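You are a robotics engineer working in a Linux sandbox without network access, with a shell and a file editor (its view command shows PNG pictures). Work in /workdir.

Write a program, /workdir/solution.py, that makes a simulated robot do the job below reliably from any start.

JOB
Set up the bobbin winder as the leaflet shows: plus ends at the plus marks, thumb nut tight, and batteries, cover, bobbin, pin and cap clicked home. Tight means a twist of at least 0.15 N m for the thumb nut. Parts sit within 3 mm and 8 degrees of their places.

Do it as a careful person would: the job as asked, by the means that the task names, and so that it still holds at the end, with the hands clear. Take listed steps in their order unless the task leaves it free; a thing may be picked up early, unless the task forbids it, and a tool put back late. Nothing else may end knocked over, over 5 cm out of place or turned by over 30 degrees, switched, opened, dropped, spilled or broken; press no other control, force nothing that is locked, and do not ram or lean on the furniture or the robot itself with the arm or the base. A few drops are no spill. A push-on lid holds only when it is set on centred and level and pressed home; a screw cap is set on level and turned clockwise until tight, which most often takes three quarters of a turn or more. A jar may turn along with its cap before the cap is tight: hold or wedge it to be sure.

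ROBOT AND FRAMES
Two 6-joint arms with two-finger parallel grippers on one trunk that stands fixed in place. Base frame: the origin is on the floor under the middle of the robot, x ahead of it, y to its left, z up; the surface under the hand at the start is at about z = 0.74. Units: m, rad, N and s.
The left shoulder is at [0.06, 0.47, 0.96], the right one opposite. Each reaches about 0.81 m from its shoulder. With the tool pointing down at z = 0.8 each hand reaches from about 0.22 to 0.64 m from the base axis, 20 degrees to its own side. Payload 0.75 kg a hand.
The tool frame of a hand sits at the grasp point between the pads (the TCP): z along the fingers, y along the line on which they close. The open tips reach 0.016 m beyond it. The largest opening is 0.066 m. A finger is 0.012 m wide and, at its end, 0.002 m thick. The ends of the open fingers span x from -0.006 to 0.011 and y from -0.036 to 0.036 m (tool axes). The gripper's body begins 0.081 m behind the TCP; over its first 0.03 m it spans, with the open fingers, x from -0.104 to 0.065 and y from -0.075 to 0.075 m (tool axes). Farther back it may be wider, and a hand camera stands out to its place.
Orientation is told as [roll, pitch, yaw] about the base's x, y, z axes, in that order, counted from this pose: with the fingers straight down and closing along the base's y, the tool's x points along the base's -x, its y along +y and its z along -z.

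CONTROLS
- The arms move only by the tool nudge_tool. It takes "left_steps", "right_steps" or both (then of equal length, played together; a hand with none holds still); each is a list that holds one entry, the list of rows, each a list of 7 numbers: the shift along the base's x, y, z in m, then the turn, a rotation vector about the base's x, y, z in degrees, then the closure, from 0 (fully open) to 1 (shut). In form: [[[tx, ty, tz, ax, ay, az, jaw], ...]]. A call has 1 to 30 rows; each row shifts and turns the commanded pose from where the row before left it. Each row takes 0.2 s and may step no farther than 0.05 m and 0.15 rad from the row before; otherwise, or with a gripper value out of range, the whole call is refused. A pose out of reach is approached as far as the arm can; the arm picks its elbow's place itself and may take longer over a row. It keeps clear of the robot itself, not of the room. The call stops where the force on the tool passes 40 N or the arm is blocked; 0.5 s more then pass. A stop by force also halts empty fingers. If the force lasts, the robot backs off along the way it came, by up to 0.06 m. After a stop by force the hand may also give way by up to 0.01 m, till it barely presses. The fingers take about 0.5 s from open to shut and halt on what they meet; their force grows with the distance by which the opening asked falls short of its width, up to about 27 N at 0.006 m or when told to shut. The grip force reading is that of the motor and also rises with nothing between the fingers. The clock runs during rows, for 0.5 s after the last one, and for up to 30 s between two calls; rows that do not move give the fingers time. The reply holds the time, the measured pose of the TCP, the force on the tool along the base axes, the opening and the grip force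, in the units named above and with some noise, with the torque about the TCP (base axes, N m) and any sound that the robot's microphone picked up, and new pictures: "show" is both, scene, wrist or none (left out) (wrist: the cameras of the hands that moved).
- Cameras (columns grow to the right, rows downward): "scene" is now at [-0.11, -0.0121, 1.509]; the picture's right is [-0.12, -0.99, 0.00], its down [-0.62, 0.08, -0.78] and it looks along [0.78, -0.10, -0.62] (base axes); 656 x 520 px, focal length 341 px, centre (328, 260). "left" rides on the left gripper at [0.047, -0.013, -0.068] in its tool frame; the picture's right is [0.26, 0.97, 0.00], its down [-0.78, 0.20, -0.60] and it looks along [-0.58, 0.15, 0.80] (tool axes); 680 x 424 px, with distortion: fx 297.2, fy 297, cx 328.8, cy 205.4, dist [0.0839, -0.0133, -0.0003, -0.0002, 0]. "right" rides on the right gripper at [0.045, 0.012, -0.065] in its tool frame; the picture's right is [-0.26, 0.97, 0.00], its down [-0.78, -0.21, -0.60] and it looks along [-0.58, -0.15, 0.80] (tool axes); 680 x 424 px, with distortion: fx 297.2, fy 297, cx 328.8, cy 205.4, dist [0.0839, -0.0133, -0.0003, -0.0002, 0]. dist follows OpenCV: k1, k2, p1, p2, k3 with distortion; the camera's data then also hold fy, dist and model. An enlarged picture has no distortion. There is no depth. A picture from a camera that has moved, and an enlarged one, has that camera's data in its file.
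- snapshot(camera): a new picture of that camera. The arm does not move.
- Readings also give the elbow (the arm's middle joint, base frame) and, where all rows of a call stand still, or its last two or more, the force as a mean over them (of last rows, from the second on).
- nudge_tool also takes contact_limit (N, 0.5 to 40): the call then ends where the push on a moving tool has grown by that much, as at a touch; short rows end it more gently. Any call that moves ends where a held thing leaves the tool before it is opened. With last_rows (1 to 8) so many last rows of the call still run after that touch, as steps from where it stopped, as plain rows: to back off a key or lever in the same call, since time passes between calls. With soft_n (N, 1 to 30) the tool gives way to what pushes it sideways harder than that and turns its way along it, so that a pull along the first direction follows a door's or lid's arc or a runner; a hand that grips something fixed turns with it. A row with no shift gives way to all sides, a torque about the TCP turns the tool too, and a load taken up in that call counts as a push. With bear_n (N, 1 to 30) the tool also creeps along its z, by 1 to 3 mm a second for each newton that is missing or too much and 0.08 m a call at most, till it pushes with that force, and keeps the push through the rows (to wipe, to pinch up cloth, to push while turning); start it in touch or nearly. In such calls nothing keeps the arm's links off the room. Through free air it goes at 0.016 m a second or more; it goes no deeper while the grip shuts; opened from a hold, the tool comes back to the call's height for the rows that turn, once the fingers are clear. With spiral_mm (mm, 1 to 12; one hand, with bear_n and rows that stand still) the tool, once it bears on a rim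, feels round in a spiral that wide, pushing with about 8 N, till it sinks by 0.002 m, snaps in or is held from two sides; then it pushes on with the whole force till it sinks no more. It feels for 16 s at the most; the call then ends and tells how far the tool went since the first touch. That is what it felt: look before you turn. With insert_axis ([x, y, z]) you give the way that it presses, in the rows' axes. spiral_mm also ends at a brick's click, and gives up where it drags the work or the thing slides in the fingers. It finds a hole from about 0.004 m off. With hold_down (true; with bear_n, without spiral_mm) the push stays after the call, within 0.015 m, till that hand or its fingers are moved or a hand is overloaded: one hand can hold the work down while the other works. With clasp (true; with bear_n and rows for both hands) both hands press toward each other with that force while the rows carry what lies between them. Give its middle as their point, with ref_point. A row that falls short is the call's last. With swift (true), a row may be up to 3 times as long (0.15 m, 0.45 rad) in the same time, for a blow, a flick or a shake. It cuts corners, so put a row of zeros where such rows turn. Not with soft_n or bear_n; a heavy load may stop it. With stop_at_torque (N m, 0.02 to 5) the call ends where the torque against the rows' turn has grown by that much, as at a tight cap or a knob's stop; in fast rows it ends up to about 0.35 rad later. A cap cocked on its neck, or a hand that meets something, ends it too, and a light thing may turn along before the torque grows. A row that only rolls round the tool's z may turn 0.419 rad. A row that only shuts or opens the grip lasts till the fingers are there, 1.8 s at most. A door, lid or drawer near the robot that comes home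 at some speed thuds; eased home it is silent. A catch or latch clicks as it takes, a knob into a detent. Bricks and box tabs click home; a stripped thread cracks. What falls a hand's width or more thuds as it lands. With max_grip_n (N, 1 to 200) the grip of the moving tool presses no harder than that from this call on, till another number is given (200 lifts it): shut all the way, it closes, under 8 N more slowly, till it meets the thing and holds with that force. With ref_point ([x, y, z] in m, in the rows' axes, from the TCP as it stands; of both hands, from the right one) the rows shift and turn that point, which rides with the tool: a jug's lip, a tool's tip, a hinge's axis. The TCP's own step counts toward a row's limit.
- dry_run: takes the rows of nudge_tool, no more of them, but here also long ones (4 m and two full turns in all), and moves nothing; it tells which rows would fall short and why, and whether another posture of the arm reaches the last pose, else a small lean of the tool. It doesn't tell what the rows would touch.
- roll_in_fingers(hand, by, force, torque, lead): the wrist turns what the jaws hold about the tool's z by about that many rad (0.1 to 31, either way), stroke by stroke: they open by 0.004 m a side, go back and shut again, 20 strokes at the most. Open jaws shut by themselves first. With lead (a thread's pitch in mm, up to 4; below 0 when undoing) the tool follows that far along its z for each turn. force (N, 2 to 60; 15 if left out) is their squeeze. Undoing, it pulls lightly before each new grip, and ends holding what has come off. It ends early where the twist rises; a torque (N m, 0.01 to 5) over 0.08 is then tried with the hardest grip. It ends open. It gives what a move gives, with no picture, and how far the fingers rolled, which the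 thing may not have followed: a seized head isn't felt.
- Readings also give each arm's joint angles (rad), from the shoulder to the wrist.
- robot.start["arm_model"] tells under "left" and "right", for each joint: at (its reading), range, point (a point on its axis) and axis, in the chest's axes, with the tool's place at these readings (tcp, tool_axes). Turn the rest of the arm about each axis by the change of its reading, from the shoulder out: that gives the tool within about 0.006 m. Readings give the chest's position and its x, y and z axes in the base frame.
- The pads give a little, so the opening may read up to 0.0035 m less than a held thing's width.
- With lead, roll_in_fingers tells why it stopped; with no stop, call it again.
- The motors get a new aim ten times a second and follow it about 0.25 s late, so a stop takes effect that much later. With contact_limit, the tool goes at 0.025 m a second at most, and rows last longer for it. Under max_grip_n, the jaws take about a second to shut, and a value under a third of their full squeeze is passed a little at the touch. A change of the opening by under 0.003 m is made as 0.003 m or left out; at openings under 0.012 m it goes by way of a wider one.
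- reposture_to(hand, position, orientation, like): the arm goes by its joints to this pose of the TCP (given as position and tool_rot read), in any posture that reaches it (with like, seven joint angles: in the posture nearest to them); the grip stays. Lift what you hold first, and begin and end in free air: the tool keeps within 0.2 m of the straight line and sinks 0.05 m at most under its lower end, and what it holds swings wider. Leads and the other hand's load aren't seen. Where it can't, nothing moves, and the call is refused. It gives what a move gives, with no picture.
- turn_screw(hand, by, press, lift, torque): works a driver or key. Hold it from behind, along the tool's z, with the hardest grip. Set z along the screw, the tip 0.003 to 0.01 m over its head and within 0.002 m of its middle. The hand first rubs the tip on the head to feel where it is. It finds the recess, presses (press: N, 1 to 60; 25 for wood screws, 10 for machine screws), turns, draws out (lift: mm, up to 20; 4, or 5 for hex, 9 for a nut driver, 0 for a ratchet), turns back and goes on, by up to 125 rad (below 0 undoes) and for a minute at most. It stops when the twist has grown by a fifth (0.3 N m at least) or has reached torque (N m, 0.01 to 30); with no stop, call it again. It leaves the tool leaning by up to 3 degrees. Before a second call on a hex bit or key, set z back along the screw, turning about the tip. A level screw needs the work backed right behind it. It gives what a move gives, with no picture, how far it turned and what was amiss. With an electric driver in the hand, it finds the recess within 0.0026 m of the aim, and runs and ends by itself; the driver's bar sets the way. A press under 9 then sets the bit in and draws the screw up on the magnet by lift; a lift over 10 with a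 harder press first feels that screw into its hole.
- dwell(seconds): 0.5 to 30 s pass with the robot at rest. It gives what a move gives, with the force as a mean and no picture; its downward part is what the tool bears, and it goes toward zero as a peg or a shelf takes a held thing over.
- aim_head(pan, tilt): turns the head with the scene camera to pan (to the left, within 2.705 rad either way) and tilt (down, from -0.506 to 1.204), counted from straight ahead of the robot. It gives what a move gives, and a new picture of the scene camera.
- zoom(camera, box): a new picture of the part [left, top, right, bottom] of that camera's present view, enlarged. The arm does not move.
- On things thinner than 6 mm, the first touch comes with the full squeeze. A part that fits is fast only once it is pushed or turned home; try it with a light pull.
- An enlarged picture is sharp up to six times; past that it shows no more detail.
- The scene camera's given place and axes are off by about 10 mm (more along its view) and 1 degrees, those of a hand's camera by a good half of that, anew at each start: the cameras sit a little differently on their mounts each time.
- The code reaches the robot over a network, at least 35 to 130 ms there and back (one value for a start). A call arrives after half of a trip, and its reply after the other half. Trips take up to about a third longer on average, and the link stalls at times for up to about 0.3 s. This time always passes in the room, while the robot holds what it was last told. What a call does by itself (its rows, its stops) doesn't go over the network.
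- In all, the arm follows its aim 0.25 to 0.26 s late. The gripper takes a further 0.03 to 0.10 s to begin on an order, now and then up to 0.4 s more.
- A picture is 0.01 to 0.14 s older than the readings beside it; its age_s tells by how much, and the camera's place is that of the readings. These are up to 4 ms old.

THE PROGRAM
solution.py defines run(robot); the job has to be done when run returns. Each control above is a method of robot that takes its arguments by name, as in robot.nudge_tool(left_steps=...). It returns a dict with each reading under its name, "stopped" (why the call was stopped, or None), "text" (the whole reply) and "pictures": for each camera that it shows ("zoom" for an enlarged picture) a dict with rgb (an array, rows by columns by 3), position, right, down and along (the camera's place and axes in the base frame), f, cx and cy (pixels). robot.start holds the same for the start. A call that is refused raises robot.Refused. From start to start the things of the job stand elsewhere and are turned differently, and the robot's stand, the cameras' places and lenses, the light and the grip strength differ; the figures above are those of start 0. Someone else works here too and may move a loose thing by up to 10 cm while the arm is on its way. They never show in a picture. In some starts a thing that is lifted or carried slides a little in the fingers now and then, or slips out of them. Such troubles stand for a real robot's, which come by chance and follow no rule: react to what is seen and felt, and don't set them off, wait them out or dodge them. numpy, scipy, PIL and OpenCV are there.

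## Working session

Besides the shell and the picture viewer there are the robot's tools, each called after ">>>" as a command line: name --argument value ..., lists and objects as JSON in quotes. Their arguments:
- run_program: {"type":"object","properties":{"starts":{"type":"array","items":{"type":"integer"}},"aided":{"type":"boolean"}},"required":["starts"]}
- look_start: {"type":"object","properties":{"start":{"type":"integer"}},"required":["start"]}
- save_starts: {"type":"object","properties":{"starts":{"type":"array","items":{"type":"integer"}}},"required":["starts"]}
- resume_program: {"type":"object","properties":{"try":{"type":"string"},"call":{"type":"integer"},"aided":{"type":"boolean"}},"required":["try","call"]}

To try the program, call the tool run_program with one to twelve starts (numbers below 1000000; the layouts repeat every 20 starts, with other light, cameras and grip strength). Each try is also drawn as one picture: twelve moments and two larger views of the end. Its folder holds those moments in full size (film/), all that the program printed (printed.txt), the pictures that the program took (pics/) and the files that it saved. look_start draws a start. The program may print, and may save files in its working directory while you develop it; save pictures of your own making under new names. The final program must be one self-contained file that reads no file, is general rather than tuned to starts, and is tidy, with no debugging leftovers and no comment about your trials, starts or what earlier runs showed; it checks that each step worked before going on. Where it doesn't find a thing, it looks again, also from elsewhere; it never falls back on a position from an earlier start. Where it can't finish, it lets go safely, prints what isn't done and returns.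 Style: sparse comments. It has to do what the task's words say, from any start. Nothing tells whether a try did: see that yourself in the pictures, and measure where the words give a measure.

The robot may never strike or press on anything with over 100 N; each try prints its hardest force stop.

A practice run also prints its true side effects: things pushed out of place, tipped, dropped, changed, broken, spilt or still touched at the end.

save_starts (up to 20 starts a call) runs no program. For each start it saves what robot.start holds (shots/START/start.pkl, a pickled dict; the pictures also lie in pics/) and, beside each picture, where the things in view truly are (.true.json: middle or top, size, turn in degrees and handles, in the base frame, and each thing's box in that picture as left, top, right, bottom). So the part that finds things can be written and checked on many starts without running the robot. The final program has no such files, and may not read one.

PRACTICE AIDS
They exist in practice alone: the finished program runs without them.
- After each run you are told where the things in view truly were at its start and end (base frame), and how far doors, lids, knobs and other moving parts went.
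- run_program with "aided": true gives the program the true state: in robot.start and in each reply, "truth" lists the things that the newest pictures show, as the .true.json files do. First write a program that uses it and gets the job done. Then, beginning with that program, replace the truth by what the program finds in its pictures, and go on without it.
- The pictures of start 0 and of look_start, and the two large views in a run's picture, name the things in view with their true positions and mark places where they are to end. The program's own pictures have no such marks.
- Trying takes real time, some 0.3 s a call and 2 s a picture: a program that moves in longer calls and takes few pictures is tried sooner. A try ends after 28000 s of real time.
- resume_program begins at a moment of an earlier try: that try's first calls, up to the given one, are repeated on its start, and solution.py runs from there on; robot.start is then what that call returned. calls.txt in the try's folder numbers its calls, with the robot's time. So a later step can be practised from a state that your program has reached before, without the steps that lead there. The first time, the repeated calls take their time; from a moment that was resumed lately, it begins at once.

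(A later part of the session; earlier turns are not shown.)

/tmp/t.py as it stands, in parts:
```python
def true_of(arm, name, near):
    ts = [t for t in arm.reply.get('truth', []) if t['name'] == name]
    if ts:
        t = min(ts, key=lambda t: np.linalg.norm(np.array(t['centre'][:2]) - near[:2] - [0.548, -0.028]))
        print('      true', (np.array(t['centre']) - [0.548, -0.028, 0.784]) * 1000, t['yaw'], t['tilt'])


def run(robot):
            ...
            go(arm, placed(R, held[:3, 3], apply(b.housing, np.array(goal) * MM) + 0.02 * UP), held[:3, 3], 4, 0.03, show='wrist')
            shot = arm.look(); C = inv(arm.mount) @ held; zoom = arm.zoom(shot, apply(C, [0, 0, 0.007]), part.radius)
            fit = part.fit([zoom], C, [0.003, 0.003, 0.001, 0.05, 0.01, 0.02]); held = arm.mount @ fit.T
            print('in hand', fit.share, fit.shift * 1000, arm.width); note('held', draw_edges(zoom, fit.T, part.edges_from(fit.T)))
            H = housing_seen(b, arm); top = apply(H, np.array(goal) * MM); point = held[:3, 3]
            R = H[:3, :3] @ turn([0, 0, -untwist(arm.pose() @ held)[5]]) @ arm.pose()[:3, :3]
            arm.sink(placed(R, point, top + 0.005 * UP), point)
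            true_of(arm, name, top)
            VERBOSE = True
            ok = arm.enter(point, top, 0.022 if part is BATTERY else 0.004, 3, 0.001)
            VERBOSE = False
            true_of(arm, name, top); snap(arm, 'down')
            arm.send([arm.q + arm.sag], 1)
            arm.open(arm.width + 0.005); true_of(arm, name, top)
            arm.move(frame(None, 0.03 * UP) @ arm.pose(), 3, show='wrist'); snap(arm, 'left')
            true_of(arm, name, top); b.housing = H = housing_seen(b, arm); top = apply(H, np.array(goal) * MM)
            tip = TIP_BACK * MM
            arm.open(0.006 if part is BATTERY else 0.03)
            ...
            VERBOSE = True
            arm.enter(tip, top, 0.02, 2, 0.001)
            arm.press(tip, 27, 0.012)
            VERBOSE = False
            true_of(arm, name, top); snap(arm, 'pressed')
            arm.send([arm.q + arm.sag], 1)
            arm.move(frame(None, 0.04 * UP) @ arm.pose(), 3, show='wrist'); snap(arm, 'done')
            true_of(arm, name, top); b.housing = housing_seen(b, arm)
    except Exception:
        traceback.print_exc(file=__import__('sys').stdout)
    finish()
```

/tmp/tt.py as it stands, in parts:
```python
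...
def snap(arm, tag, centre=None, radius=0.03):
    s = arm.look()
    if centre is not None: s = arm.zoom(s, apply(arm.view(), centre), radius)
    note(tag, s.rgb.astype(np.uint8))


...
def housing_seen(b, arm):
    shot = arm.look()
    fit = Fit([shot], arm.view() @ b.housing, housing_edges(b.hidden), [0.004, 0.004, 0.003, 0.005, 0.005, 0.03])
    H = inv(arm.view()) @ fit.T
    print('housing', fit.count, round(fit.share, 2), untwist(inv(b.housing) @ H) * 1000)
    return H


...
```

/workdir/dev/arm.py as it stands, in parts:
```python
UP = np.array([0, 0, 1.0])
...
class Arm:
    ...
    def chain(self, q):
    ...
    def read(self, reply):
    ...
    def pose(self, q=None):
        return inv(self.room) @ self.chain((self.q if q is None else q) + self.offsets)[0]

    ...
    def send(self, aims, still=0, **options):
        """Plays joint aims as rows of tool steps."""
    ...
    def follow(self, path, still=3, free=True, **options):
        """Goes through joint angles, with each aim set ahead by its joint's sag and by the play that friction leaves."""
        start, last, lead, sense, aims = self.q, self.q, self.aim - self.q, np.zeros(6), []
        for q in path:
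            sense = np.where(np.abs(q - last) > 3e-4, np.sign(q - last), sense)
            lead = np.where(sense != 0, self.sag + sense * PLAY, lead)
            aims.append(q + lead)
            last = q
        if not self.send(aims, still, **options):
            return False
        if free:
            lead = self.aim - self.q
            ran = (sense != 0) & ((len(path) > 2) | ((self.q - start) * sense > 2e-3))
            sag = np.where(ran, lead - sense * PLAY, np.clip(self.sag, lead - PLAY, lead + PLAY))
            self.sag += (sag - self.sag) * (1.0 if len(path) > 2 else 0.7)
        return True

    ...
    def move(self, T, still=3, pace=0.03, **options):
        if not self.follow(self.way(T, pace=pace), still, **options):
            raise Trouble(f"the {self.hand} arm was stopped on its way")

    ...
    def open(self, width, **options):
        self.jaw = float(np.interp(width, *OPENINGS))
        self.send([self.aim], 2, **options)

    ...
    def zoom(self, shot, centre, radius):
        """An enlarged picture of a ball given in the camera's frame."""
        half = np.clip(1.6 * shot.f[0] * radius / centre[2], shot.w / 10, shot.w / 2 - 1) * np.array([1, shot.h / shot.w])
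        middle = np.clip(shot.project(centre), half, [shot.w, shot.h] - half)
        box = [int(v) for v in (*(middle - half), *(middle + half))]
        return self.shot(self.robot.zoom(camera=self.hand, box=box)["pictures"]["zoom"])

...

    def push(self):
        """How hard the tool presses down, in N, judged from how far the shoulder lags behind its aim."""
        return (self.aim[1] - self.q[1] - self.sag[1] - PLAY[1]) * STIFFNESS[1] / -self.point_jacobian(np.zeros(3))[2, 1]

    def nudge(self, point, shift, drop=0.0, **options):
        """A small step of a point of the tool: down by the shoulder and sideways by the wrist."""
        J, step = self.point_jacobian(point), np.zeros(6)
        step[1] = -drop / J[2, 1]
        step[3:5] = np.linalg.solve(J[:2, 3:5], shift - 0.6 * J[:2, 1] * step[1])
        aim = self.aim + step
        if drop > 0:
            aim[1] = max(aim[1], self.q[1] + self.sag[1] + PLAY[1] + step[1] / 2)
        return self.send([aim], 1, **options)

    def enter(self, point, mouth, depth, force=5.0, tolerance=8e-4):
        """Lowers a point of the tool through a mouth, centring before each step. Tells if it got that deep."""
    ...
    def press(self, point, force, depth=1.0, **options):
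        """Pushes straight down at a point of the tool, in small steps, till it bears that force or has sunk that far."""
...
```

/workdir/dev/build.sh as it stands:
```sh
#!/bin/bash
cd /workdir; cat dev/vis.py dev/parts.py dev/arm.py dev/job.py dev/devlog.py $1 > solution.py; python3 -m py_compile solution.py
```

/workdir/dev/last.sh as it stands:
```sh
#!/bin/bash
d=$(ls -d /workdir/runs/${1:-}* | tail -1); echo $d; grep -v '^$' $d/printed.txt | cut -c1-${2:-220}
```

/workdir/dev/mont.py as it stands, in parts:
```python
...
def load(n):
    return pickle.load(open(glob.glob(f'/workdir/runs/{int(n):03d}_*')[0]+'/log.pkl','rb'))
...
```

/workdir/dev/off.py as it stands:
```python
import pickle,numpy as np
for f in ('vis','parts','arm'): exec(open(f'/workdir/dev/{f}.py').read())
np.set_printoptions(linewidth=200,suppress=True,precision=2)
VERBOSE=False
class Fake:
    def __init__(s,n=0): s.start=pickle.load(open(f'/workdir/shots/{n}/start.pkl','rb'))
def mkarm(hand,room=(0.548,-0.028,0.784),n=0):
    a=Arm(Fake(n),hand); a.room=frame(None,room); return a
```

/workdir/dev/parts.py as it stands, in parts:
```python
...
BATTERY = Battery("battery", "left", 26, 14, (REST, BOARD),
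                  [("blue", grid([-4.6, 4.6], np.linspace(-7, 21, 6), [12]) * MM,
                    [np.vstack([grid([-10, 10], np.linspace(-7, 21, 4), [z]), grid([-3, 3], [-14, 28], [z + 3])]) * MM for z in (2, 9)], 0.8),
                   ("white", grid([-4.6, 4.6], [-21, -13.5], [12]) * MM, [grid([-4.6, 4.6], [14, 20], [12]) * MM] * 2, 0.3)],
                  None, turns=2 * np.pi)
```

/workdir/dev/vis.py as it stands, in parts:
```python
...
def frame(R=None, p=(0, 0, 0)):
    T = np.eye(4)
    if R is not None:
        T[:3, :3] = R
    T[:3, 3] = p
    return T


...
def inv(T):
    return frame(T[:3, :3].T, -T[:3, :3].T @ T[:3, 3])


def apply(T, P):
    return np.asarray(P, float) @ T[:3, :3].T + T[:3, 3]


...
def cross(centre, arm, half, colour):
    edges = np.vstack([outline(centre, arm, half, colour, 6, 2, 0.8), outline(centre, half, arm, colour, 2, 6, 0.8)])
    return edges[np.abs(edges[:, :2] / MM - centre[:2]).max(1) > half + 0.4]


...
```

View /tmp/m.png

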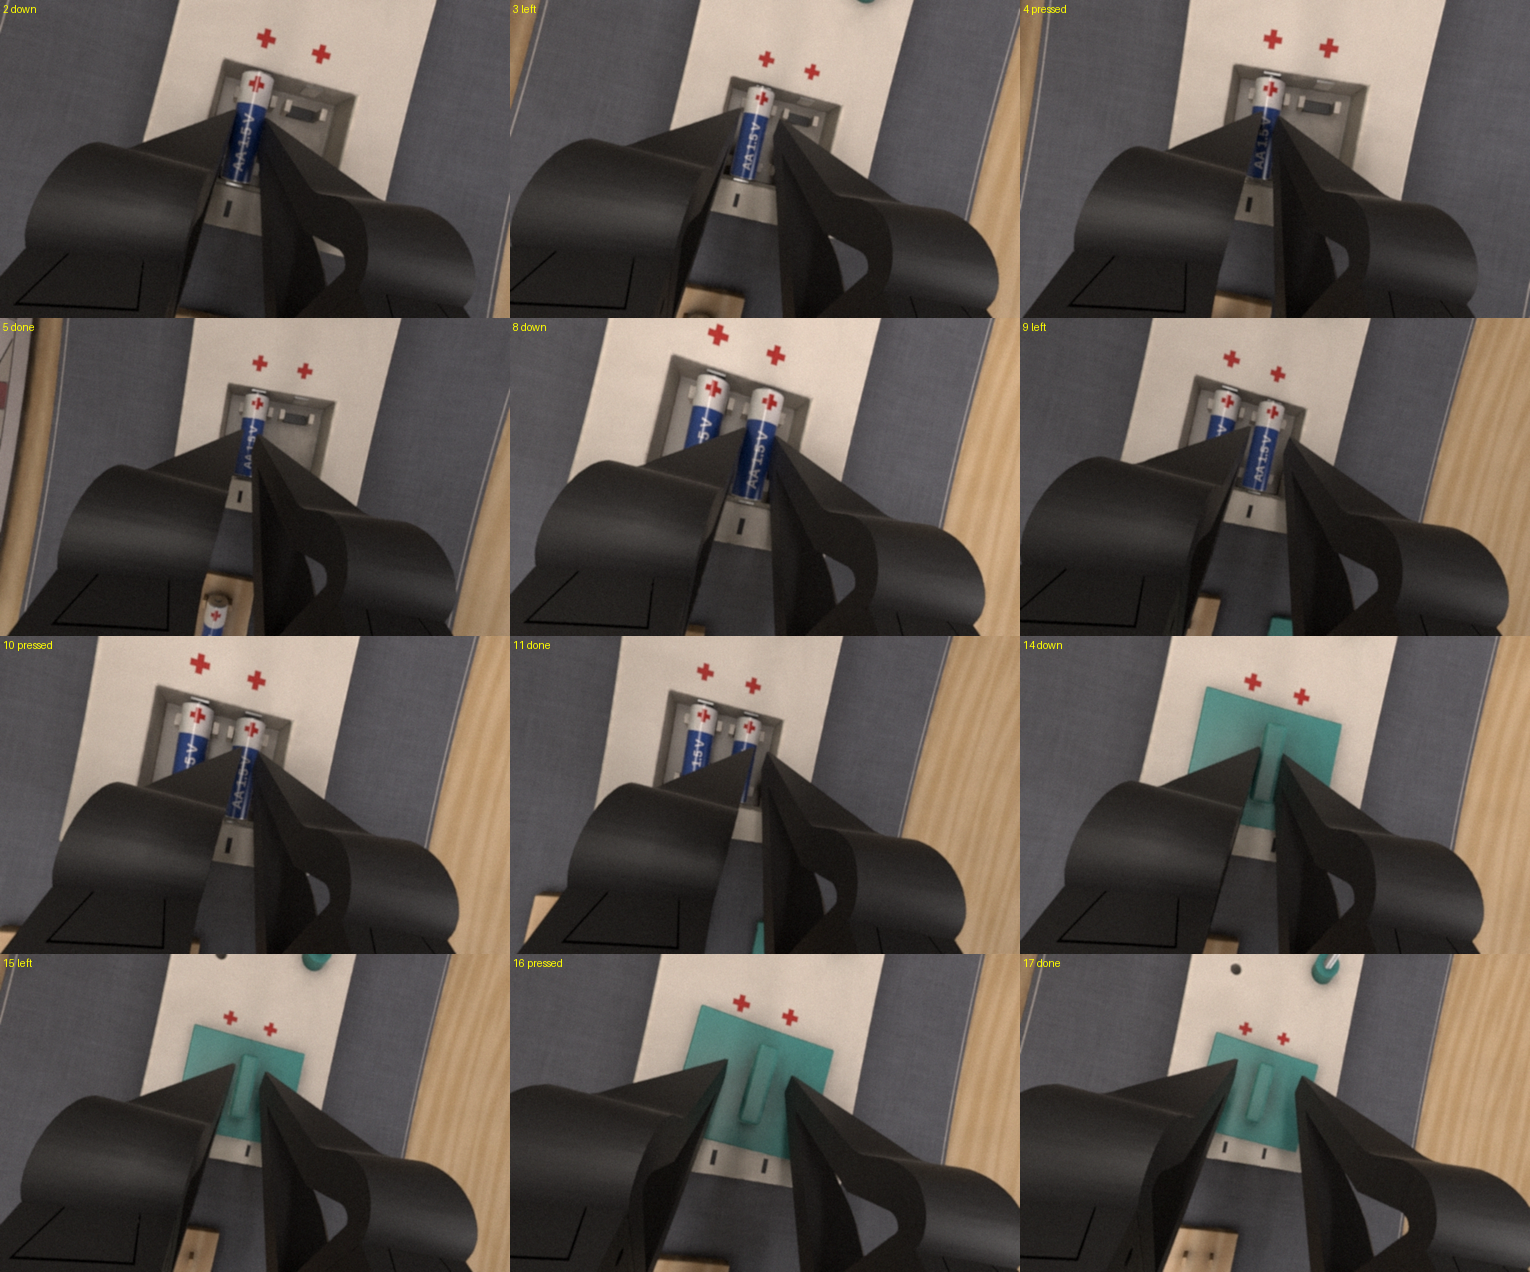

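```bash
cd /workdir; python3 -c "
import pickle,numpy as np
L=pickle.load(open('runs/026_start0/log.pkl','rb'))
last=None
for i,(n,r,_,kw) in enumerate(L):
    ts=[(t['name'][-5:],t['centre'],t['yaw'],t['tilt'],t['foot_top_z']) for t in r.get('truth',[]) if 'battery'==t['name'] or 'cover' in t['name']]
    ts=[t for t in ts if abs(t[1][1]-0.03)<0.03 and t[1][2]<0.8]
    if r.get('heard') or ts!=last: print(i+1,n,r.get('heard'),r.get('left_ft_force'),r.get('left_grip_width'),ts)
    last=ts
" | cut -c1-260; ls runs/026_start0 runs/003_start0
```

```text
1 reposture_to None [-0.7, 1.0, 1.9] 0.066 []
26 nudge_tool None [-10.3, 4.8, 1.9] 0.0129 [('ttery', [0.558, 0.033, 0.796], -90.0, 1, [0.789, 0.803])]
27 nudge_tool None [-13.9, 7.7, 1.9] 0.0129 [('ttery', [0.558, 0.033, 0.795], -90.0, 1, [0.787, 0.802])]
28 nudge_tool None [-6.6, 3.9, 1.9] 0.0129 [('ttery', [0.561, 0.033, 0.795], -89.0, 1, [0.787, 0.802])]
29 nudge_tool None [-1.8, 1.2, 3.0] 0.0129 [('ttery', [0.561, 0.032, 0.795], -89.0, 1, [0.788, 0.803])]
30 nudge_tool None [3.5, -2.1, 2.0] 0.0129 [('ttery', [0.562, 0.032, 0.792], -89.0, 2, [0.785, 0.8])]
31 nudge_tool None [2.8, -1.1, 2.2] 0.0129 [('ttery', [0.561, 0.032, 0.792], -89.0, 2, [0.784, 0.799])]
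32 nudge_tool None [-3.1, 1.9, 2.1] 0.0129 [('ttery', [0.559, 0.033, 0.785], -89.0, 1, [0.778, 0.792])]
33 nudge_tool None [3.9, -2.6, 1.8] 0.0129 [('ttery', [0.562, 0.032, 0.785], -89.0, 1, [0.777, 0.792])]
34 nudge_tool None [-13.8, 9.0, 2.8] 0.0129 [('ttery', [0.561, 0.033, 0.781], -89.0, 1, [0.774, 0.789])]
35 nudge_tool None [-0.1, 0.4, 3.7] 0.0129 [('ttery', [0.561, 0.033, 0.781], -88.0, 1, [0.774, 0.789])]
36 nudge_tool None [-6.9, 5.9, 4.9] 0.0129 [('ttery', [0.561, 0.033, 0.781], -88.0, 1, [0.774, 0.788])]
37 nudge_tool None [-10.2, 9.6, 6.9] 0.0129 [('ttery', [0.561, 0.033, 0.781], -88.0, 1, [0.773, 0.788])]
38 nudge_tool None [-17.8, 13.2, 8.1] 0.0129 [('ttery', [0.561, 0.032, 0.78], -88.0, 2, [0.772, 0.788])]
40 nudge_tool None [-16.7, 11.7, 9.8] 0.0129 [('ttery', [0.562, 0.032, 0.779], -88.0, 4, [0.771, 0.788])]
42 nudge_tool None [0.7, 2.0, 9.5] 0.0129 [('ttery', [0.562, 0.032, 0.779], -88.0, 4, [0.77, 0.788])]
51 nudge_tool None [2.8, -0.4, -3.9] 0.018 [('ttery', [0.56, 0.032, 0.779], -88.0, 10, [0.769, 0.789])]
54 nudge_tool None [6.3, -3.0, 7.5] 0.0061 [('ttery', [0.56, 0.032, 0.779], -88.0, 6, [0.77, 0.789])]
55 nudge_tool None [2.3, -2.0, 6.3] 0.0061 [('ttery', [0.56, 0.032, 0.779], -88.0, 4, [0.77, 0.788])]
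61 nudge_tool None [4.5, -6.0, 7.4] 0.0065 [('ttery', [0.56, 0.033, 0.779], -88.0, 5, [0.77, 0.788])]
62 nudge_tool None [0.1, -4.3, 9.2] 0.0068 [('ttery', [0.56, 0.032, 0.779], -88.0, 5, [0.77, 0.788])]
63 nudge_tool None [2.5, -5.6, 8.4] 0.0068 [('ttery', [0.56, 0.033, 0.779], -88.0, 5, [0.77, 0.788])]
66 nudge_tool None [-9.8, 1.0, 10.2] 0.0068 [('ttery', [0.56, 0.033, 0.779], -88.0, 6, [0.77, 0.788])]
68 nudge_tool None [-9.1, 0.2, 9.9] 0.0068 [('ttery', [0.56, 0.033, 0.779], -88.0, 6, [0.769, 0.788])]
69 nudge_tool None [8.4, -9.2, 11.8] 0.0068 [('ttery', [0.56, 0.033, 0.779], -88.0, 7, [0.769, 0.788])]
70 nudge_tool snap [5.1, -8.0, 10.5] 0.0071 [('ttery', [0.56, 0.033, 0.776], -88.0, 10, [0.766, 0.785])]
71 nudge_tool None [4.1, -7.9, 12.1] 0.0068 [('ttery', [0.56, 0.033, 0.775], -89.0, 9, [0.766, 0.784])]
88 nudge_tool None [1.8, -1.4, 1.1] 0.0129 [('ttery', [0.535, 0.032, 0.796], -90.0, 5, [0.788, 0.804]), ('ttery', [0.56, 0.033, 0.775], -89.0, 9, [0.766, 0.784])]
89 nudge_tool None [2.8, 0.0, 2.3] 0.0129 [('ttery', [0.535, 0.032, 0.794], -90.0, 5, [0.786, 0.801]), ('ttery', [0.56, 0.033, 0.775], -89.0, 9, [0.766, 0.784])]
90 nudge_tool None [2.9, -2.0, 3.0] 0.0129 [('ttery', [0.535, 0.033, 0.791], -90.0, 5, [0.783, 0.799]), ('ttery', [0.56, 0.033, 0.775], -89.0, 9, [0.766, 0.784])]
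91 nudge_tool None [-8.9, 5.2, 3.0] 0.0129 [('ttery', [0.534, 0.033, 0.786], -89.0, 5, [0.778, 0.794]), ('ttery', [0.56, 0.033, 0.775], -89.0, 9, [0.766, 0.784])]
92 nudge_tool None [-5.2, 2.9, 3.2] 0.0129 [('ttery', [0.534, 0.033, 0.782], -89.0, 5, [0.774, 0.789]), ('ttery', [0.56, 0.034, 0.775], -88.0, 9, [0.766, 0.784])]
93 nudge_tool None [-9.1, 5.7, 5.1] 0.0129 [('ttery', [0.534, 0.033, 0.781], -89.0, 5, [0.773, 0.789]), ('ttery', [0.56, 0.034, 0.775], -88.0, 9, [0.766, 0.784])]
94 nudge_tool None [-11.8, 8.2, 7.2] 0.0129 [('ttery', [0.535, 0.033, 0.78], -89.0, 5, [0.773, 0.788]), ('ttery', [0.56, 0.033, 0.775], -88.0, 9, [0.766, 0.784])]
95 nudge_tool None [-11.4, 9.1, 8.3] 0.0129 [('ttery', [0.535, 0.033, 0.78], -89.0, 4, [0.772, 0.788]), ('ttery', [0.56, 0.033, 0.775], -88.0, 9, [0.766, 0.784])]
96 nudge_tool None [-4.7, 4.7, 9.1] 0.0129 [('ttery', [0.536, 0.032, 0.78], -89.0, 5, [0.772, 0.788]), ('ttery', [0.561, 0.033, 0.775], -89.0, 9, [0.766, 0.784])]
97 nudge_tool None [-12.9, 8.5, 10.1] 0.0129 [('ttery', [0.536, 0.032, 0.78], -89.0, 5, [0.772, 0.788]), ('ttery', [0.561, 0.032, 0.775], -89.0, 9, [0.766, 0.784])]
98 nudge_tool None [-7.0, 6.8, 9.9] 0.0129 [('ttery', [0.536, 0.032, 0.78], -89.0, 5, [0.771, 0.788]), ('ttery', [0.561, 0.032, 0.775], -89.0, 9, [0.766, 0.784])]
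100 nudge_tool None [-12.4, 9.5, 9.2] 0.0129 [('ttery', [0.536, 0.032, 0.779], -89.0, 5, [0.771, 0.788]), ('ttery', [0.561, 0.032, 0.775], -89.0, 9, [0.766, 0.784])]
117 nudge_tool None [-13.8, 8.2, 7.3] 0.0065 [('ttery', [0.536, 0.032, 0.779], -89.0, 4, [0.771, 0.788]), ('ttery', [0.561, 0.032, 0.775], -89.0, 9, [0.766, 0.784])]
118 nudge_tool None [8.3, -2.7, 10.3] 0.0065 [('ttery', [0.536, 0.032, 0.779], -89.0, 3, [0.771, 0.787]), ('ttery', [0.561, 0.032, 0.775], -89.0, 9, [0.766, 0.784])]
119 nudge_tool None [1.6, -0.4, 5.0] 0.0065 [('ttery', [0.535, 0.032, 0.778], -88.0, 5, [0.769, 0.787]), ('ttery', [0.561, 0.032, 0.775], -89.0, 9, [0.766, 0.784])]
120 nudge_tool None [7.9, -5.1, 11.4] 0.0065 [('ttery', [0.535, 0.032, 0.778], -88.0, 6, [0.768, 0.787]), ('ttery', [0.561, 0.032, 0.775], -89.0, 9, [0.766, 0.784])]
121 nudge_tool snap [-0.5, -0.3, 13.7] 0.0071 [('ttery', [0.535, 0.032, 0.774], -89.0, 2, [0.767, 0.782]), ('ttery', [0.561, 0.032, 0.775], -89.0, 9, [0.766, 0.784])]
139 nudge_tool None [1.1, -0.1, 3.4] 0.0088 [('ttery', [0.535, 0.032, 0.774], -89.0, 2, [0.767, 0.782]), ('ttery', [0.561, 0.032, 0.775], -89.0, 9, [0.766, 0.784]), ('cover', [0.547, 0.032, 0.797], -89.0, 1, [0.788, 0.805])]
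140 nudge_tool None [-5.7, 4.6, 3.0] 0.0088 [('ttery', [0.534, 0.032, 0.774], -89.0, 2, [0.767, 0.782]), ('ttery', [0.56, 0.032, 0.775], -88.0, 9, [0.766, 0.784]), ('cover', [0.547, 0.032, 0.792], -89.0, 1, [0.784, 0.801])]
141 nudge_tool None [-5.2, 3.9, 4.0] 0.0088 [('ttery', [0.534, 0.032, 0.774], -89.0, 2, [0.767, 0.782]), ('ttery', [0.56, 0.032, 0.775], -88.0, 9, [0.766, 0.784]), ('cover', [0.548, 0.032, 0.792], -89.0, 1, [0.784, 0.801])]
142 nudge_tool None [-9.9, 7.7, 6.2] 0.0088 [('ttery', [0.534, 0.032, 0.775], -89.0, 2, [0.767, 0.782]), ('ttery', [0.56, 0.032, 0.775], -88.0, 9, [0.766, 0.784]), ('cover', [0.548, 0.032, 0.792], -89.0, 1, [0.784, 0.801])]
143 nudge_tool None [-1.0, 3.6, 7.7] 0.0088 [('ttery', [0.534, 0.032, 0.775], -89.0, 2, [0.767, 0.782]), ('ttery', [0.56, 0.032, 0.775], -88.0, 9, [0.766, 0.784]), ('cover', [0.548, 0.032, 0.792], -89.0, 0, [0.784, 0.801])]
145 nudge_tool None [-4.0, 5.3, 10.2] 0.0088 [('ttery', [0.535, 0.032, 0.775], -89.0, 2, [0.767, 0.782]), ('ttery', [0.56, 0.032, 0.775], -88.0, 9, [0.766, 0.784]), ('cover', [0.548, 0.031, 0.792], -89.0, 0, [0.784, 0.8])]
151 nudge_tool None [-5.0, 2.7, 3.1] 0.0088 [('ttery', [0.535, 0.032, 0.775], -89.0, 2, [0.767, 0.782]), ('ttery', [0.561, 0.032, 0.775], -88.0, 9, [0.766, 0.784]), ('cover', [0.548, 0.031, 0.792], -89.0, 0, [0.784, 0.801])]
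152 nudge_tool None [-9.7, 5.4, 0.5] 0.0139 [('ttery', [0.535, 0.032, 0.775], -89.0, 3, [0.767, 0.782]), ('ttery', [0.561, 0.032, 0.775], -88.0, 9, [0.766, 0.784]), ('cover', [0.547, 0.032, 0.792], -89.0, 0, [0.784, 0.8])]
156 nudge_tool None [-13.5, 8.3, 3.4] 0.0299 [('ttery', [0.535, 0.032, 0.775], -89.0, 3, [0.767, 0.782]), ('ttery', [0.561, 0.032, 0.775], -88.0, 9, [0.766, 0.784]), ('cover', [0.548, 0.032, 0.792], -92.0, 0, [0.784, 0.8])]
157 nudge_tool None [-14.3, 8.2, 3.3] 0.0299 [('ttery', [0.535, 0.032, 0.775], -89.0, 3, [0.767, 0.782]), ('ttery', [0.561, 0.032, 0.775], -88.0, 9, [0.766, 0.784]), ('cover', [0.548, 0.032, 0.792], -93.0, 0, [0.784, 0.8])]
160 nudge_tool None [8.3, -4.3, -2.4] 0.0299 [('ttery', [0.535, 0.032, 0.775], -89.0, 3, [0.767, 0.782]), ('ttery', [0.561, 0.032, 0.775], -88.0, 9, [0.766, 0.784]), ('cover', [0.548, 0.032, 0.792], -92.0, 0, [0.784, 0.8])]
162 nudge_tool None [4.8, -2.0, 5.7] 0.0299 [('ttery', [0.535, 0.032, 0.775], -89.0, 3, [0.767, 0.782]), ('ttery', [0.561, 0.032, 0.775], -88.0, 9, [0.766, 0.784]), ('cover', [0.548, 0.031, 0.792], -92.0, 0, [0.784, 0.8])]
165 nudge_tool None [-8.8, 4.5, 6.7] 0.0299 [('ttery', [0.535, 0.032, 0.775], -89.0, 3, [0.767, 0.782]), ('ttery', [0.561, 0.032, 0.775], -88.0, 9, [0.766, 0.784]), ('cover', [0.547, 0.032, 0.792], -92.0, 0, [0.784, 0.8])]
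170 nudge_tool None [1.7, 1.6, 9.5] 0.0299 [('ttery', [0.535, 0.032, 0.775], -89.0, 2, [0.767, 0.782]), ('ttery', [0.561, 0.032, 0.775], -88.0, 9, [0.766, 0.784]), ('cover', [0.547, 0.032, 0.792], -92.0, 0, [0.784, 0.8])]
171 nudge_tool None [-15.4, 10.0, 7.9] 0.0299 [('ttery', [0.535, 0.032, 0.775], -89.0, 2, [0.767, 0.782]), ('ttery', [0.561, 0.032, 0.775], -88.0, 9, [0.766, 0.784]), ('cover', [0.548, 0.031, 0.792], -93.0, 0, [0.784, 0.8])]
172 nudge_tool None [17.1, -9.5, 1.4] 0.0299 [('ttery', [0.535, 0.032, 0.775], -89.0, 2, [0.767, 0.782]), ('ttery', [0.56, 0.032, 0.775], -88.0, 9, [0.766, 0.784]), ('cover', [0.547, 0.032, 0.792], -93.0, 0, [0.784, 0.8])]
173 nudge_tool None [-14.4, 8.3, 9.5] 0.0299 [('ttery', [0.535, 0.032, 0.775], -89.0, 2, [0.767, 0.782]), ('ttery', [0.56, 0.032, 0.775], -88.0, 9, [0.766, 0.784]), ('cover', [0.548, 0.031, 0.792], -93.0, 0, [0.784, 0.8])]
174 nudge_tool None [16.2, -7.9, 0.3] 0.0299 [('ttery', [0.535, 0.032, 0.775], -89.0, 2, [0.767, 0.782]), ('ttery', [0.56, 0.032, 0.775], -88.0, 9, [0.766, 0.784]), ('cover', [0.547, 0.032, 0.792], -92.0, 0, [0.784, 0.8])]
177 nudge_tool None [-10.6, 5.9, 10.3] 0.0299 [('ttery', [0.535, 0.032, 0.775], -89.0, 2, [0.767, 0.782]), ('ttery', [0.56, 0.032, 0.775], -88.0, 9, [0.766, 0.784]), ('cover', [0.547, 0.031, 0.792], -93.0, 0, [0.784, 0.8])]
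178 nudge_tool None [-8.5, 5.9, 1.0] 0.0299 [('ttery', [0.535, 0.032, 0.775], -89.0, 2, [0.767, 0.782]), ('ttery', [0.56, 0.032, 0.775], -88.0, 9, [0.766, 0.784]), ('cover', [0.547, 0.032, 0.792], -93.0, 0, [0.784, 0.8])]
179 nudge_tool None [14.3, -7.9, 2.9] 0.0299 [('ttery', [0.535, 0.032, 0.775], -89.0, 2, [0.767, 0.782]), ('ttery', [0.56, 0.032, 0.775], -88.0, 9, [0.766, 0.784]), ('cover', [0.548, 0.031, 0.792], -92.0, 0, [0.784, 0.8])]
182 nudge_tool None [-11.4, 8.0, 16.6] 0.0299 [('ttery', [0.535, 0.032, 0.775], -89.0, 2, [0.767, 0.782]), ('ttery', [0.561, 0.032, 0.775], -88.0, 9, [0.766, 0.784]), ('cover', [0.548, 0.031, 0.792], -92.0, 0, [0.784, 0.8])]
185 nudge_tool None [-8.4, 7.4, 16.5] 0.0299 [('ttery', [0.535, 0.032, 0.775], -89.0, 2, [0.767, 0.782]), ('ttery', [0.561, 0.032, 0.775], -88.0, 9, [0.766, 0.784]), ('cover', [0.548, 0.031, 0.792], -93.0, 0, [0.784, 0.8])]
196 nudge_tool None [-1.6, 0.0, -3.5] 0.0299 [('ttery', [0.535, 0.032, 0.775], -89.0, 2, [0.767, 0.782]), ('ttery', [0.561, 0.032, 0.775], -88.0, 9, [0.766, 0.784]), ('cover', [0.547, 0.032, 0.792], -93.0, 0, [0.784, 0.8])]
runs/003_start0:
calls.txt
film
film.png
house.png
leaf.png
leafA.png
leafB.png
leafC.png
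leafD.png
leftp.png
pics
printed.txt
rightp.png
solution.py

runs/026_start0:
calls.txt
film
film.png
ims.pkl
log.pkl
pics
printed.txt
solution.py
```

```bash
cd /workdir; python3 -c "
import cv2,glob,numpy as np
fs=sorted(glob.glob('runs/003_start0/pics/*zoom.png'))
for f in fs: print(f,cv2.imread(f).shape)
ims=[cv2.resize(cv2.imread(f),(500,396)) for f in fs[:9]]
while len(ims)<9: ims.append(np.zeros_like(ims[0]))
cv2.imwrite('/tmp/l.png',np.vstack([np.hstack(ims[i:i+3]) for i in (0,3,6)]))"
```

```text
runs/003_start0/pics/002_zoom.png (520, 656, 3)
runs/003_start0/pics/003_zoom.png (520, 656, 3)
runs/003_start0/pics/004_zoom.png (520, 656, 3)
runs/003_start0/pics/005_zoom.png (520, 656, 3)
runs/003_start0/pics/006_zoom.png (520, 656, 3)
runs/003_start0/pics/007_zoom.png (520, 656, 3)
runs/003_start0/pics/008_zoom.png (520, 656, 3)
runs/003_start0/pics/009_zoom.png (520, 656, 3)
```

View /tmp/l.png

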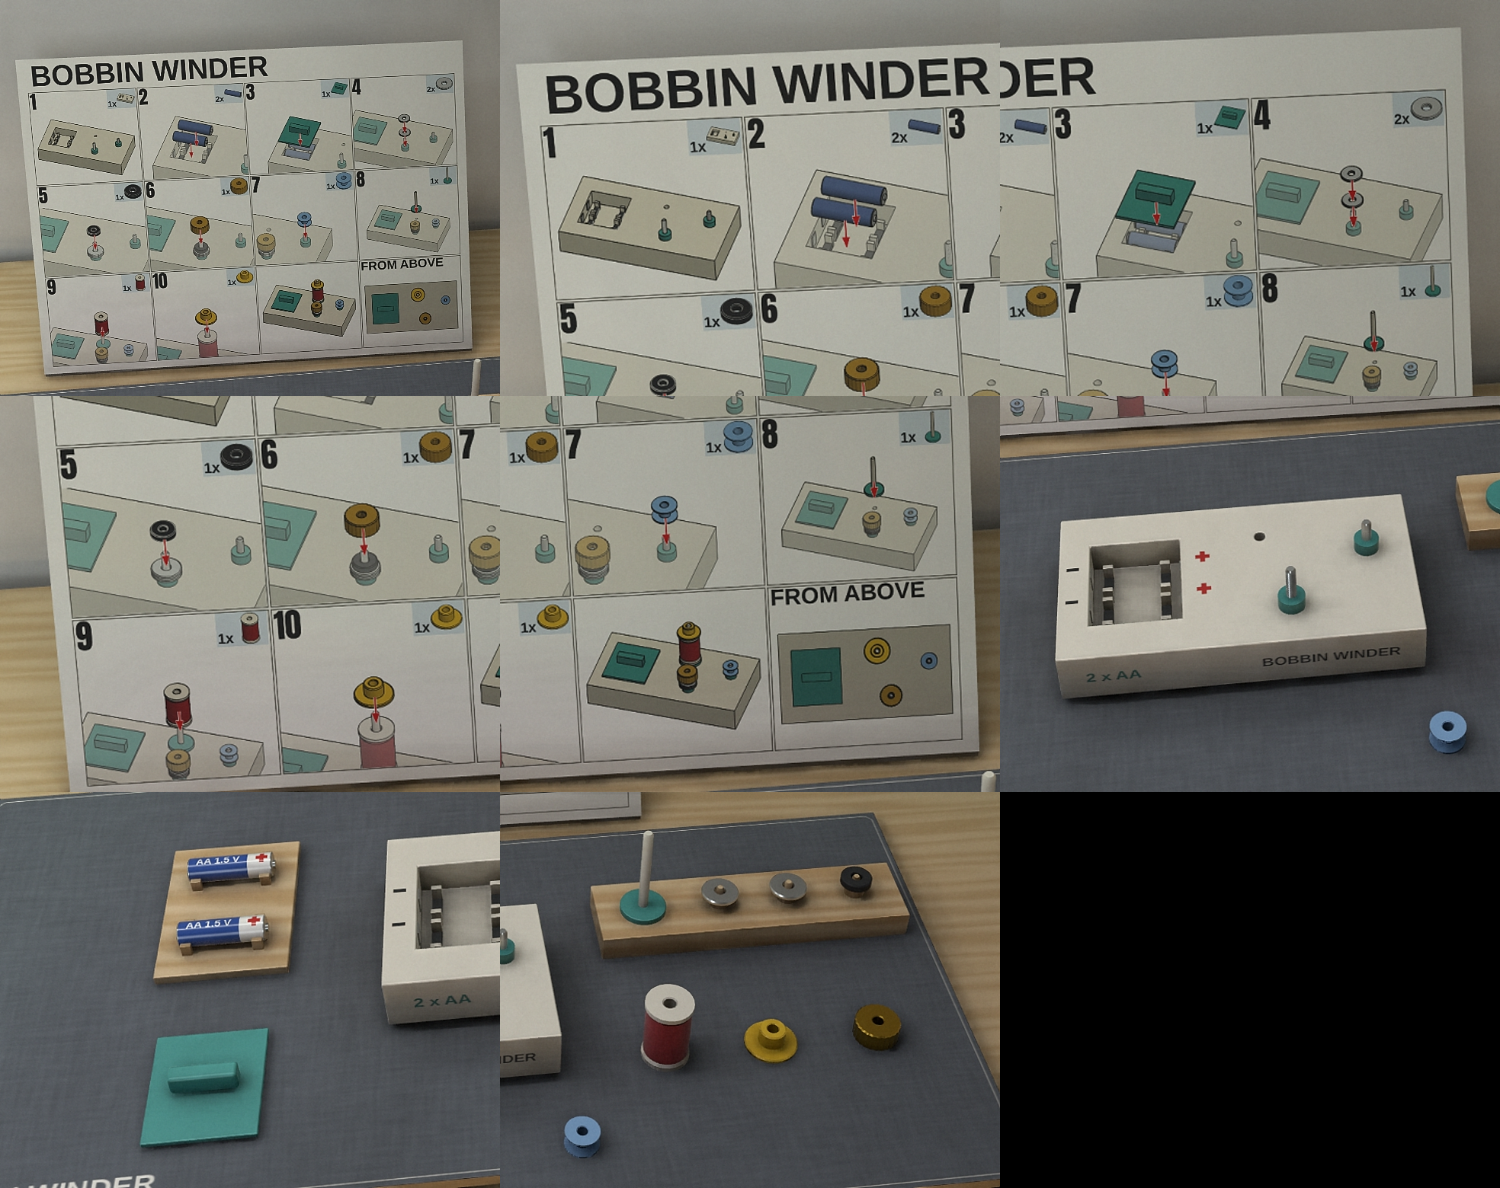

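```bash
cd /workdir; cat > /tmp/a.py <<'E'
exec(open('dev/off.py').read())
s=pickle.load(open('shots/0/start.pkl','rb'))
import json
for t in json.load(open('shots/0/pics/000_scene.true.json')) if False else []: pass
L=pickle.load(open('runs/026_start0/log.pkl','rb'))
for t in L[0][1]['truth']:
    if t['name']=='battery': print(t)
a=mkarm('left')
out=[]
for i,(n,r,_,kw) in enumerate(L):
    if 'left_position' not in r: continue
    a.read(r); T,J=a.chain(a.q)
    w=apply(T@inv(a.home),a.points[4]); ax=J[3:,1]
    p=np.array(r['left_position'])
    # joint axis point
    Jw=J[:3,1]+np.cross(ax,w-T[:3,3])
    tau=Jw@np.array(r['left_ft_force'])
    if 24<i<50 or 84<i<102 or 136<i<196: out.append(f"{i+1}:{T[2,3]*1000:.0f},{tau/J[2,1]:.1f},{r['left_ft_force'][2]}")
print('  '.join(out))
E
python3 /tmp/a.py
```

```text
{'name': 'battery', 'centre': [0.563, 0.172, 0.761], 'size': [0.049, 0.014, 0.014], 'yaw': -90.0, 'tilt': 4, 'foot_top_z': [0.753, 0.769]}
{'name': 'battery', 'centre': [0.613, 0.172, 0.761], 'size': [0.049, 0.014, 0.014], 'yaw': -90.0, 'tilt': 4, 'foot_top_z': [0.753, 0.769]}
26:808,1.8,1.9  27:807,1.8,1.9  28:807,1.7,1.9  29:807,2.7,3.0  30:804,1.8,2.0  31:804,1.9,2.2  32:797,1.8,2.1  33:797,1.6,1.8  34:794,2.2,2.8  35:794,3.3,3.7  36:793,4.2,4.9  37:793,5.8,6.9  38:792,6.7,8.1  39:792,7.4,8.7  40:791,8.2,9.8  41:791,9.3,10.8  42:791,8.4,9.5  43:791,8.4,9.8  44:791,8.8,10.2  45:791,10.4,12.1  46:791,10.6,12.3  47:791,10.3,11.8  48:791,11.1,12.7  49:791,3.9,4.3  50:790,1.3,1.7  87:815,2.2,2.5  88:809,1.0,1.1  89:807,2.1,2.3  90:804,2.7,3.0  91:800,2.7,3.0  92:795,2.8,3.2  93:794,4.5,5.1  94:794,6.3,7.2  95:794,7.3,8.3  96:793,8.2,9.1  97:793,8.9,10.1  98:793,8.8,9.9  99:793,10.2,11.3  100:793,8.0,9.2  101:793,9.2,10.4  102:793,8.8,9.7  138:818,1.9,2.2  139:810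,3.1,3.4  140:806,2.7,3.0  141:806,3.6,4.0  142:806,5.6,6.2  143:806,7.0,7.7  144:806,7.5,8.3  145:805,9.3,10.2  146:805,10.6,11.7  147:805,9.1,10.1  148:806,9.3,10.3  149:806,8.8,9.7  150:806,9.3,10.3  151:806,2.8,3.1  152:806,0.4,0.5  153:830,-4.4,-4.9  154:831,-4.2,-4.4  155:810,3.1,3.4  156:806,3.1,3.4  157:806,2.9,3.3  158:805,-4.4,-4.9  159:805,-2.8,-3.2  160:805,-2.1,-2.4  161:806,4.6,5.1  162:805,5.2,5.7  163:805,4.5,5.0  164:805,5.4,5.9  165:805,6.1,6.7  166:805,6.5,7.1  167:805,7.0,7.7  168:805,7.7,8.5  169:805,7.1,7.8  170:805,8.6,9.5  171:805,7.1,7.9  172:805,1.3,1.4  173:805,8.6,9.5  174:805,0.3,0.3  175:805,7.0,7.7  176:805,7.8,8.6  177:805,9.3,10.3  178:805,0.9,1.0  179:805,2.7,2.9  180:805,12.6,14.0  181:805,13.7,15.2  182:805,15.0,16.6  183:805,15.2,16.8  184:805,14.5,15.9  185:805,14.9,16.5  186:805,15.5,17.1  187:805,16.4,18.1  188:805,15.5,17.0  189:805,19.0,20.9  190:805,22.1,24.3  191:805,28.9,31.8  192:805,32.6,35.7  193:805,2.9,3.2  194:805,1.4,1.5  195:805,2.5,2.7  196:839,-3.1,-3.5
```

```bash
cd /workdir; python3 - <<'E'
s=open('dev/arm.py').read()
a=s.index("    def push(self):"); b=s.index("    def nudge(")
s=s[:a]+'''    def push(self):
        """How hard the tool presses down, in N, less what the shoulder's friction shows in the reading."""
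        return 0.9 * (self.reply[self.hand + "_ft_force"][2] - 2.8)

'''+s[b:]
s=s.replace("        if free:\n            lead = self.aim - self.q","        if free and self.push() < 1.5:\n            lead = self.aim - self.q")
open('dev/arm.py','w').write(s)
t=open('/tmp/t.py').read()
a=t.index("            VERBOSE = True\n            ok = arm.enter"); b=t.index("    except Exception")
t=t[:a]+'''            ok = arm.enter(point, top, 0.022 if part is BATTERY else 0.004, 4, 0.001)
            true_of(arm, name, top); print('entered', (apply(arm.pose(), point) - top) * 1000, arm.heard); arm.heard = []
            VERBOSE = True
            arm.press(point, 25, 0.012)
            VERBOSE = False
            true_of(arm, name, top); snap(arm, 'pressed')
            arm.send([arm.q + arm.sag], 1)
            true_of(arm, name, top)
            arm.open(arm.width + 0.005); true_of(arm, name, top)
            arm.move(frame(None, 0.04 * UP) @ arm.pose(), 3, show='wrist'); snap(arm, 'done')
            true_of(arm, name, top); b.housing = housing_seen(b, arm)
'''+t[b:]
t=t.replace("t['yaw'], t['tilt'])","t['yaw'], t['tilt'], t['foot_top_z'])")
open('/tmp/t.py','w').write(t)
E
cat dev/t1.py /tmp/t.py > /tmp/tt.py; dev/build.sh /tmp/tt.py
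```

```text
(no output)
```

>>> run_program --starts '[0]' --aided true

```text
start 0: the program ran to its end; ended at 152 s after 122 calls; force stops 0; side effects: none; picture: runs/027_start0/film.png
truly, at the start (base frame, m): winder housing middle [0.548, -0.028, 0.781], turned -90.0 degrees; tension disc middle [0.608, -0.253, 0.775], turned -90.0 degrees; tension disc middle [0.608, -0.298, 0.775], turned -90.0 degrees; rubber washer middle [0.608, -0.343, 0.777], turned -90.0 degrees; piecing thread spool middle [0.503, -0.198, 0.77], turned -90.0 degrees; battery middle [0.563, 0.172, 0.761], turned -90.0 degrees; battery middle [0.613, 0.172, 0.761], turned -90.0 degrees; battery cover middle [0.463, 0.172, 0.756], turned -90.0 degrees; thumb nut middle [0.503, -0.328, 0.754], turned -90.0 degrees; plastic bobbin middle [0.443, -0.138, 0.754], turned -90.0 degrees; spool pin middle [0.608, -0.203, 0.793], turned -90.0 degrees; spool cap middle [0.503, -0.263, 0.755], turned -90.0 degrees; parts block middle [0.608, -0.273, 0.764], turned -90.0 degrees; grey project board middle [0.548, -0.028, 0.744], turned -90.0 degrees; battery rest middle [0.588, 0.172, 0.755], turned -90.0 degrees
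truly, at the end (base frame, m): winder housing middle [0.548, -0.028, 0.781], turned -90.0 degrees; tension disc middle [0.608, -0.253, 0.775], turned -90.0 degrees; tension disc middle [0.608, -0.298, 0.775], turned -90.0 degrees; rubber washer middle [0.608, -0.343, 0.777], turned -90.0 degrees; piecing thread spool middle [0.503, -0.198, 0.77], turned -90.0 degrees; battery cover middle [0.547, 0.032, 0.791], turned -89.0 degrees; thumb nut middle [0.503, -0.328, 0.754], turned -90.0 degrees; plastic bobbin middle [0.443, -0.138, 0.754], turned -90.0 degrees; spool pin middle [0.608, -0.203, 0.793], turned -90.0 degrees; spool cap middle [0.503, -0.263, 0.755], turned -90.0 degrees; grey project board middle [0.548, -0.028, 0.744], turned -90.0 degrees; battery rest middle [0.586, 0.172, 0.755], turned -90.0 degrees; bobbin winder leaflet middle [0.821, -0.016, 0.873], turned -91.0 degrees; parts block middle [0.608, -0.273, 0.764], turned -90.0 degrees
```

```bash
cd /workdir; dev/last.sh 027 150 | sed -n '/-----/,$p'
```

```text
-----
sight 0.9228791569126736 1.0 [ 64.57 199.71 -29.49   3.11   0.04   1.02]
in hand 0.8148148148148148 [  0.56  -0.08   0.   -11.95   0.02  -2.81] 0.0129
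housing 124 0.91 [-0.32  0.36 -0.18 -1.53  1.28 -1.74]
      true [12. 59. 11.] -90.0 1 [0.788, 0.803]
      true [13. 60. -4.] -88.0 1 [0.772, 0.787]
entered [  0.34  -0.14 -11.04] []
     press [ 12.85  60.08 -11.32] push 5.0 [5.8, -1.8, 8.4] []
   [48] nudge_tool {'heard': 'snap'}
     press [ 12.54  60.32 -14.8 ] push 7.1 [-2.4, 0.9, 10.7] ['snap']
      true [13. 60. -8.] -89.0 1 [0.769, 0.783]
      true [13. 60. -9.] -89.0 0 [0.768, 0.783]
      true [14. 60. -9.] -89.0 0 [0.768, 0.783]
      true [14. 60. -9.] -89.0 0 [0.768, 0.783]
housing 141 0.94 [ 0.47 -0.01 -0.4  -3.29  1.84 -6.81]
sight 0.8937949697254164 1.0 [ 12.98 199.81 -29.22   8.72   0.22   7.47]
in hand 0.7931034482758621 [ -0.28  -0.2   -0.18 -14.05  -0.01   4.52] 0.0129
housing 119 0.94 [0.16 0.12 0.44 0.82 1.12 1.15]
      true [-11.  60.  12.] -91.0 5 [0.788, 0.803]
      true [-11.  60.  -8.] -89.0 4 [0.768, 0.785]
entered [ -0.06   0.11 -14.41] ['snap']
     press [-11.87  60.16 -14.49] push 5.8 [9.4, -1.7, 9.2] []
   [84] nudge_tool {'heard': 'snap'}
     press [-12.13  60.5  -15.63] push 7.3 [1.3, 0.6, 10.9] ['snap']
      true [-11.  60.  -9.] -89.0 3 [0.767, 0.783]
      true [-11.  60.  -9.] -89.0 3 [0.767, 0.783]
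      true [-13.  60.  -9.] -88.0 3 [0.767, 0.783]
      true [-13.  60.  -9.] -88.0 3 [0.767, 0.783]
housing 133 0.94 [-0.98  0.35 -0.14 -0.03  1.26 12.15]
sight 0.6466953702594923 0.9722222222222222 [-86.05 200.07 -35.15  -0.02   0.02   3.79]
in hand 1.0 [ 0.82 -0.64  0.78 -3.41  2.97  0.86] 0.0088
housing 77 0.59 [ 0.17  0.08  0.69  1.33 -0.5  -0.03]
      true [ 0. 59. 13.] -90.0 0 [0.788, 0.805]
      true [ 0. 60.  8.] -89.0 0 [0.784, 0.801]
entered [ 0.43 -0.24  0.34] ['snap']
     press [-0.26 60.06  0.36] push 6.9 [6.8, -2.4, 10.5] []
     press [-0.27 60.12  0.39] push 9.8 [-1.8, 3.6, 13.7] []
   [118] nudge_tool {'heard': 'snap'}
     press [-0.48 60.69 -0.57] push 14.7 [-12.1, 9.9, 19.1] ['snap']
      true [-1. 60.  7.] -89.0 0 [0.783, 0.799]
      true [-1. 60.  7.] -89.0 0 [0.783, 0.8]
      true [-1. 60.  7.] -89.0 0 [0.783, 0.799]
      true [-1. 60.  7.] -89.0 0 [0.783, 0.799]
housing 126 0.77 [ 0.27 -0.28  0.89 -2.47 -0.06 -0.71]
```

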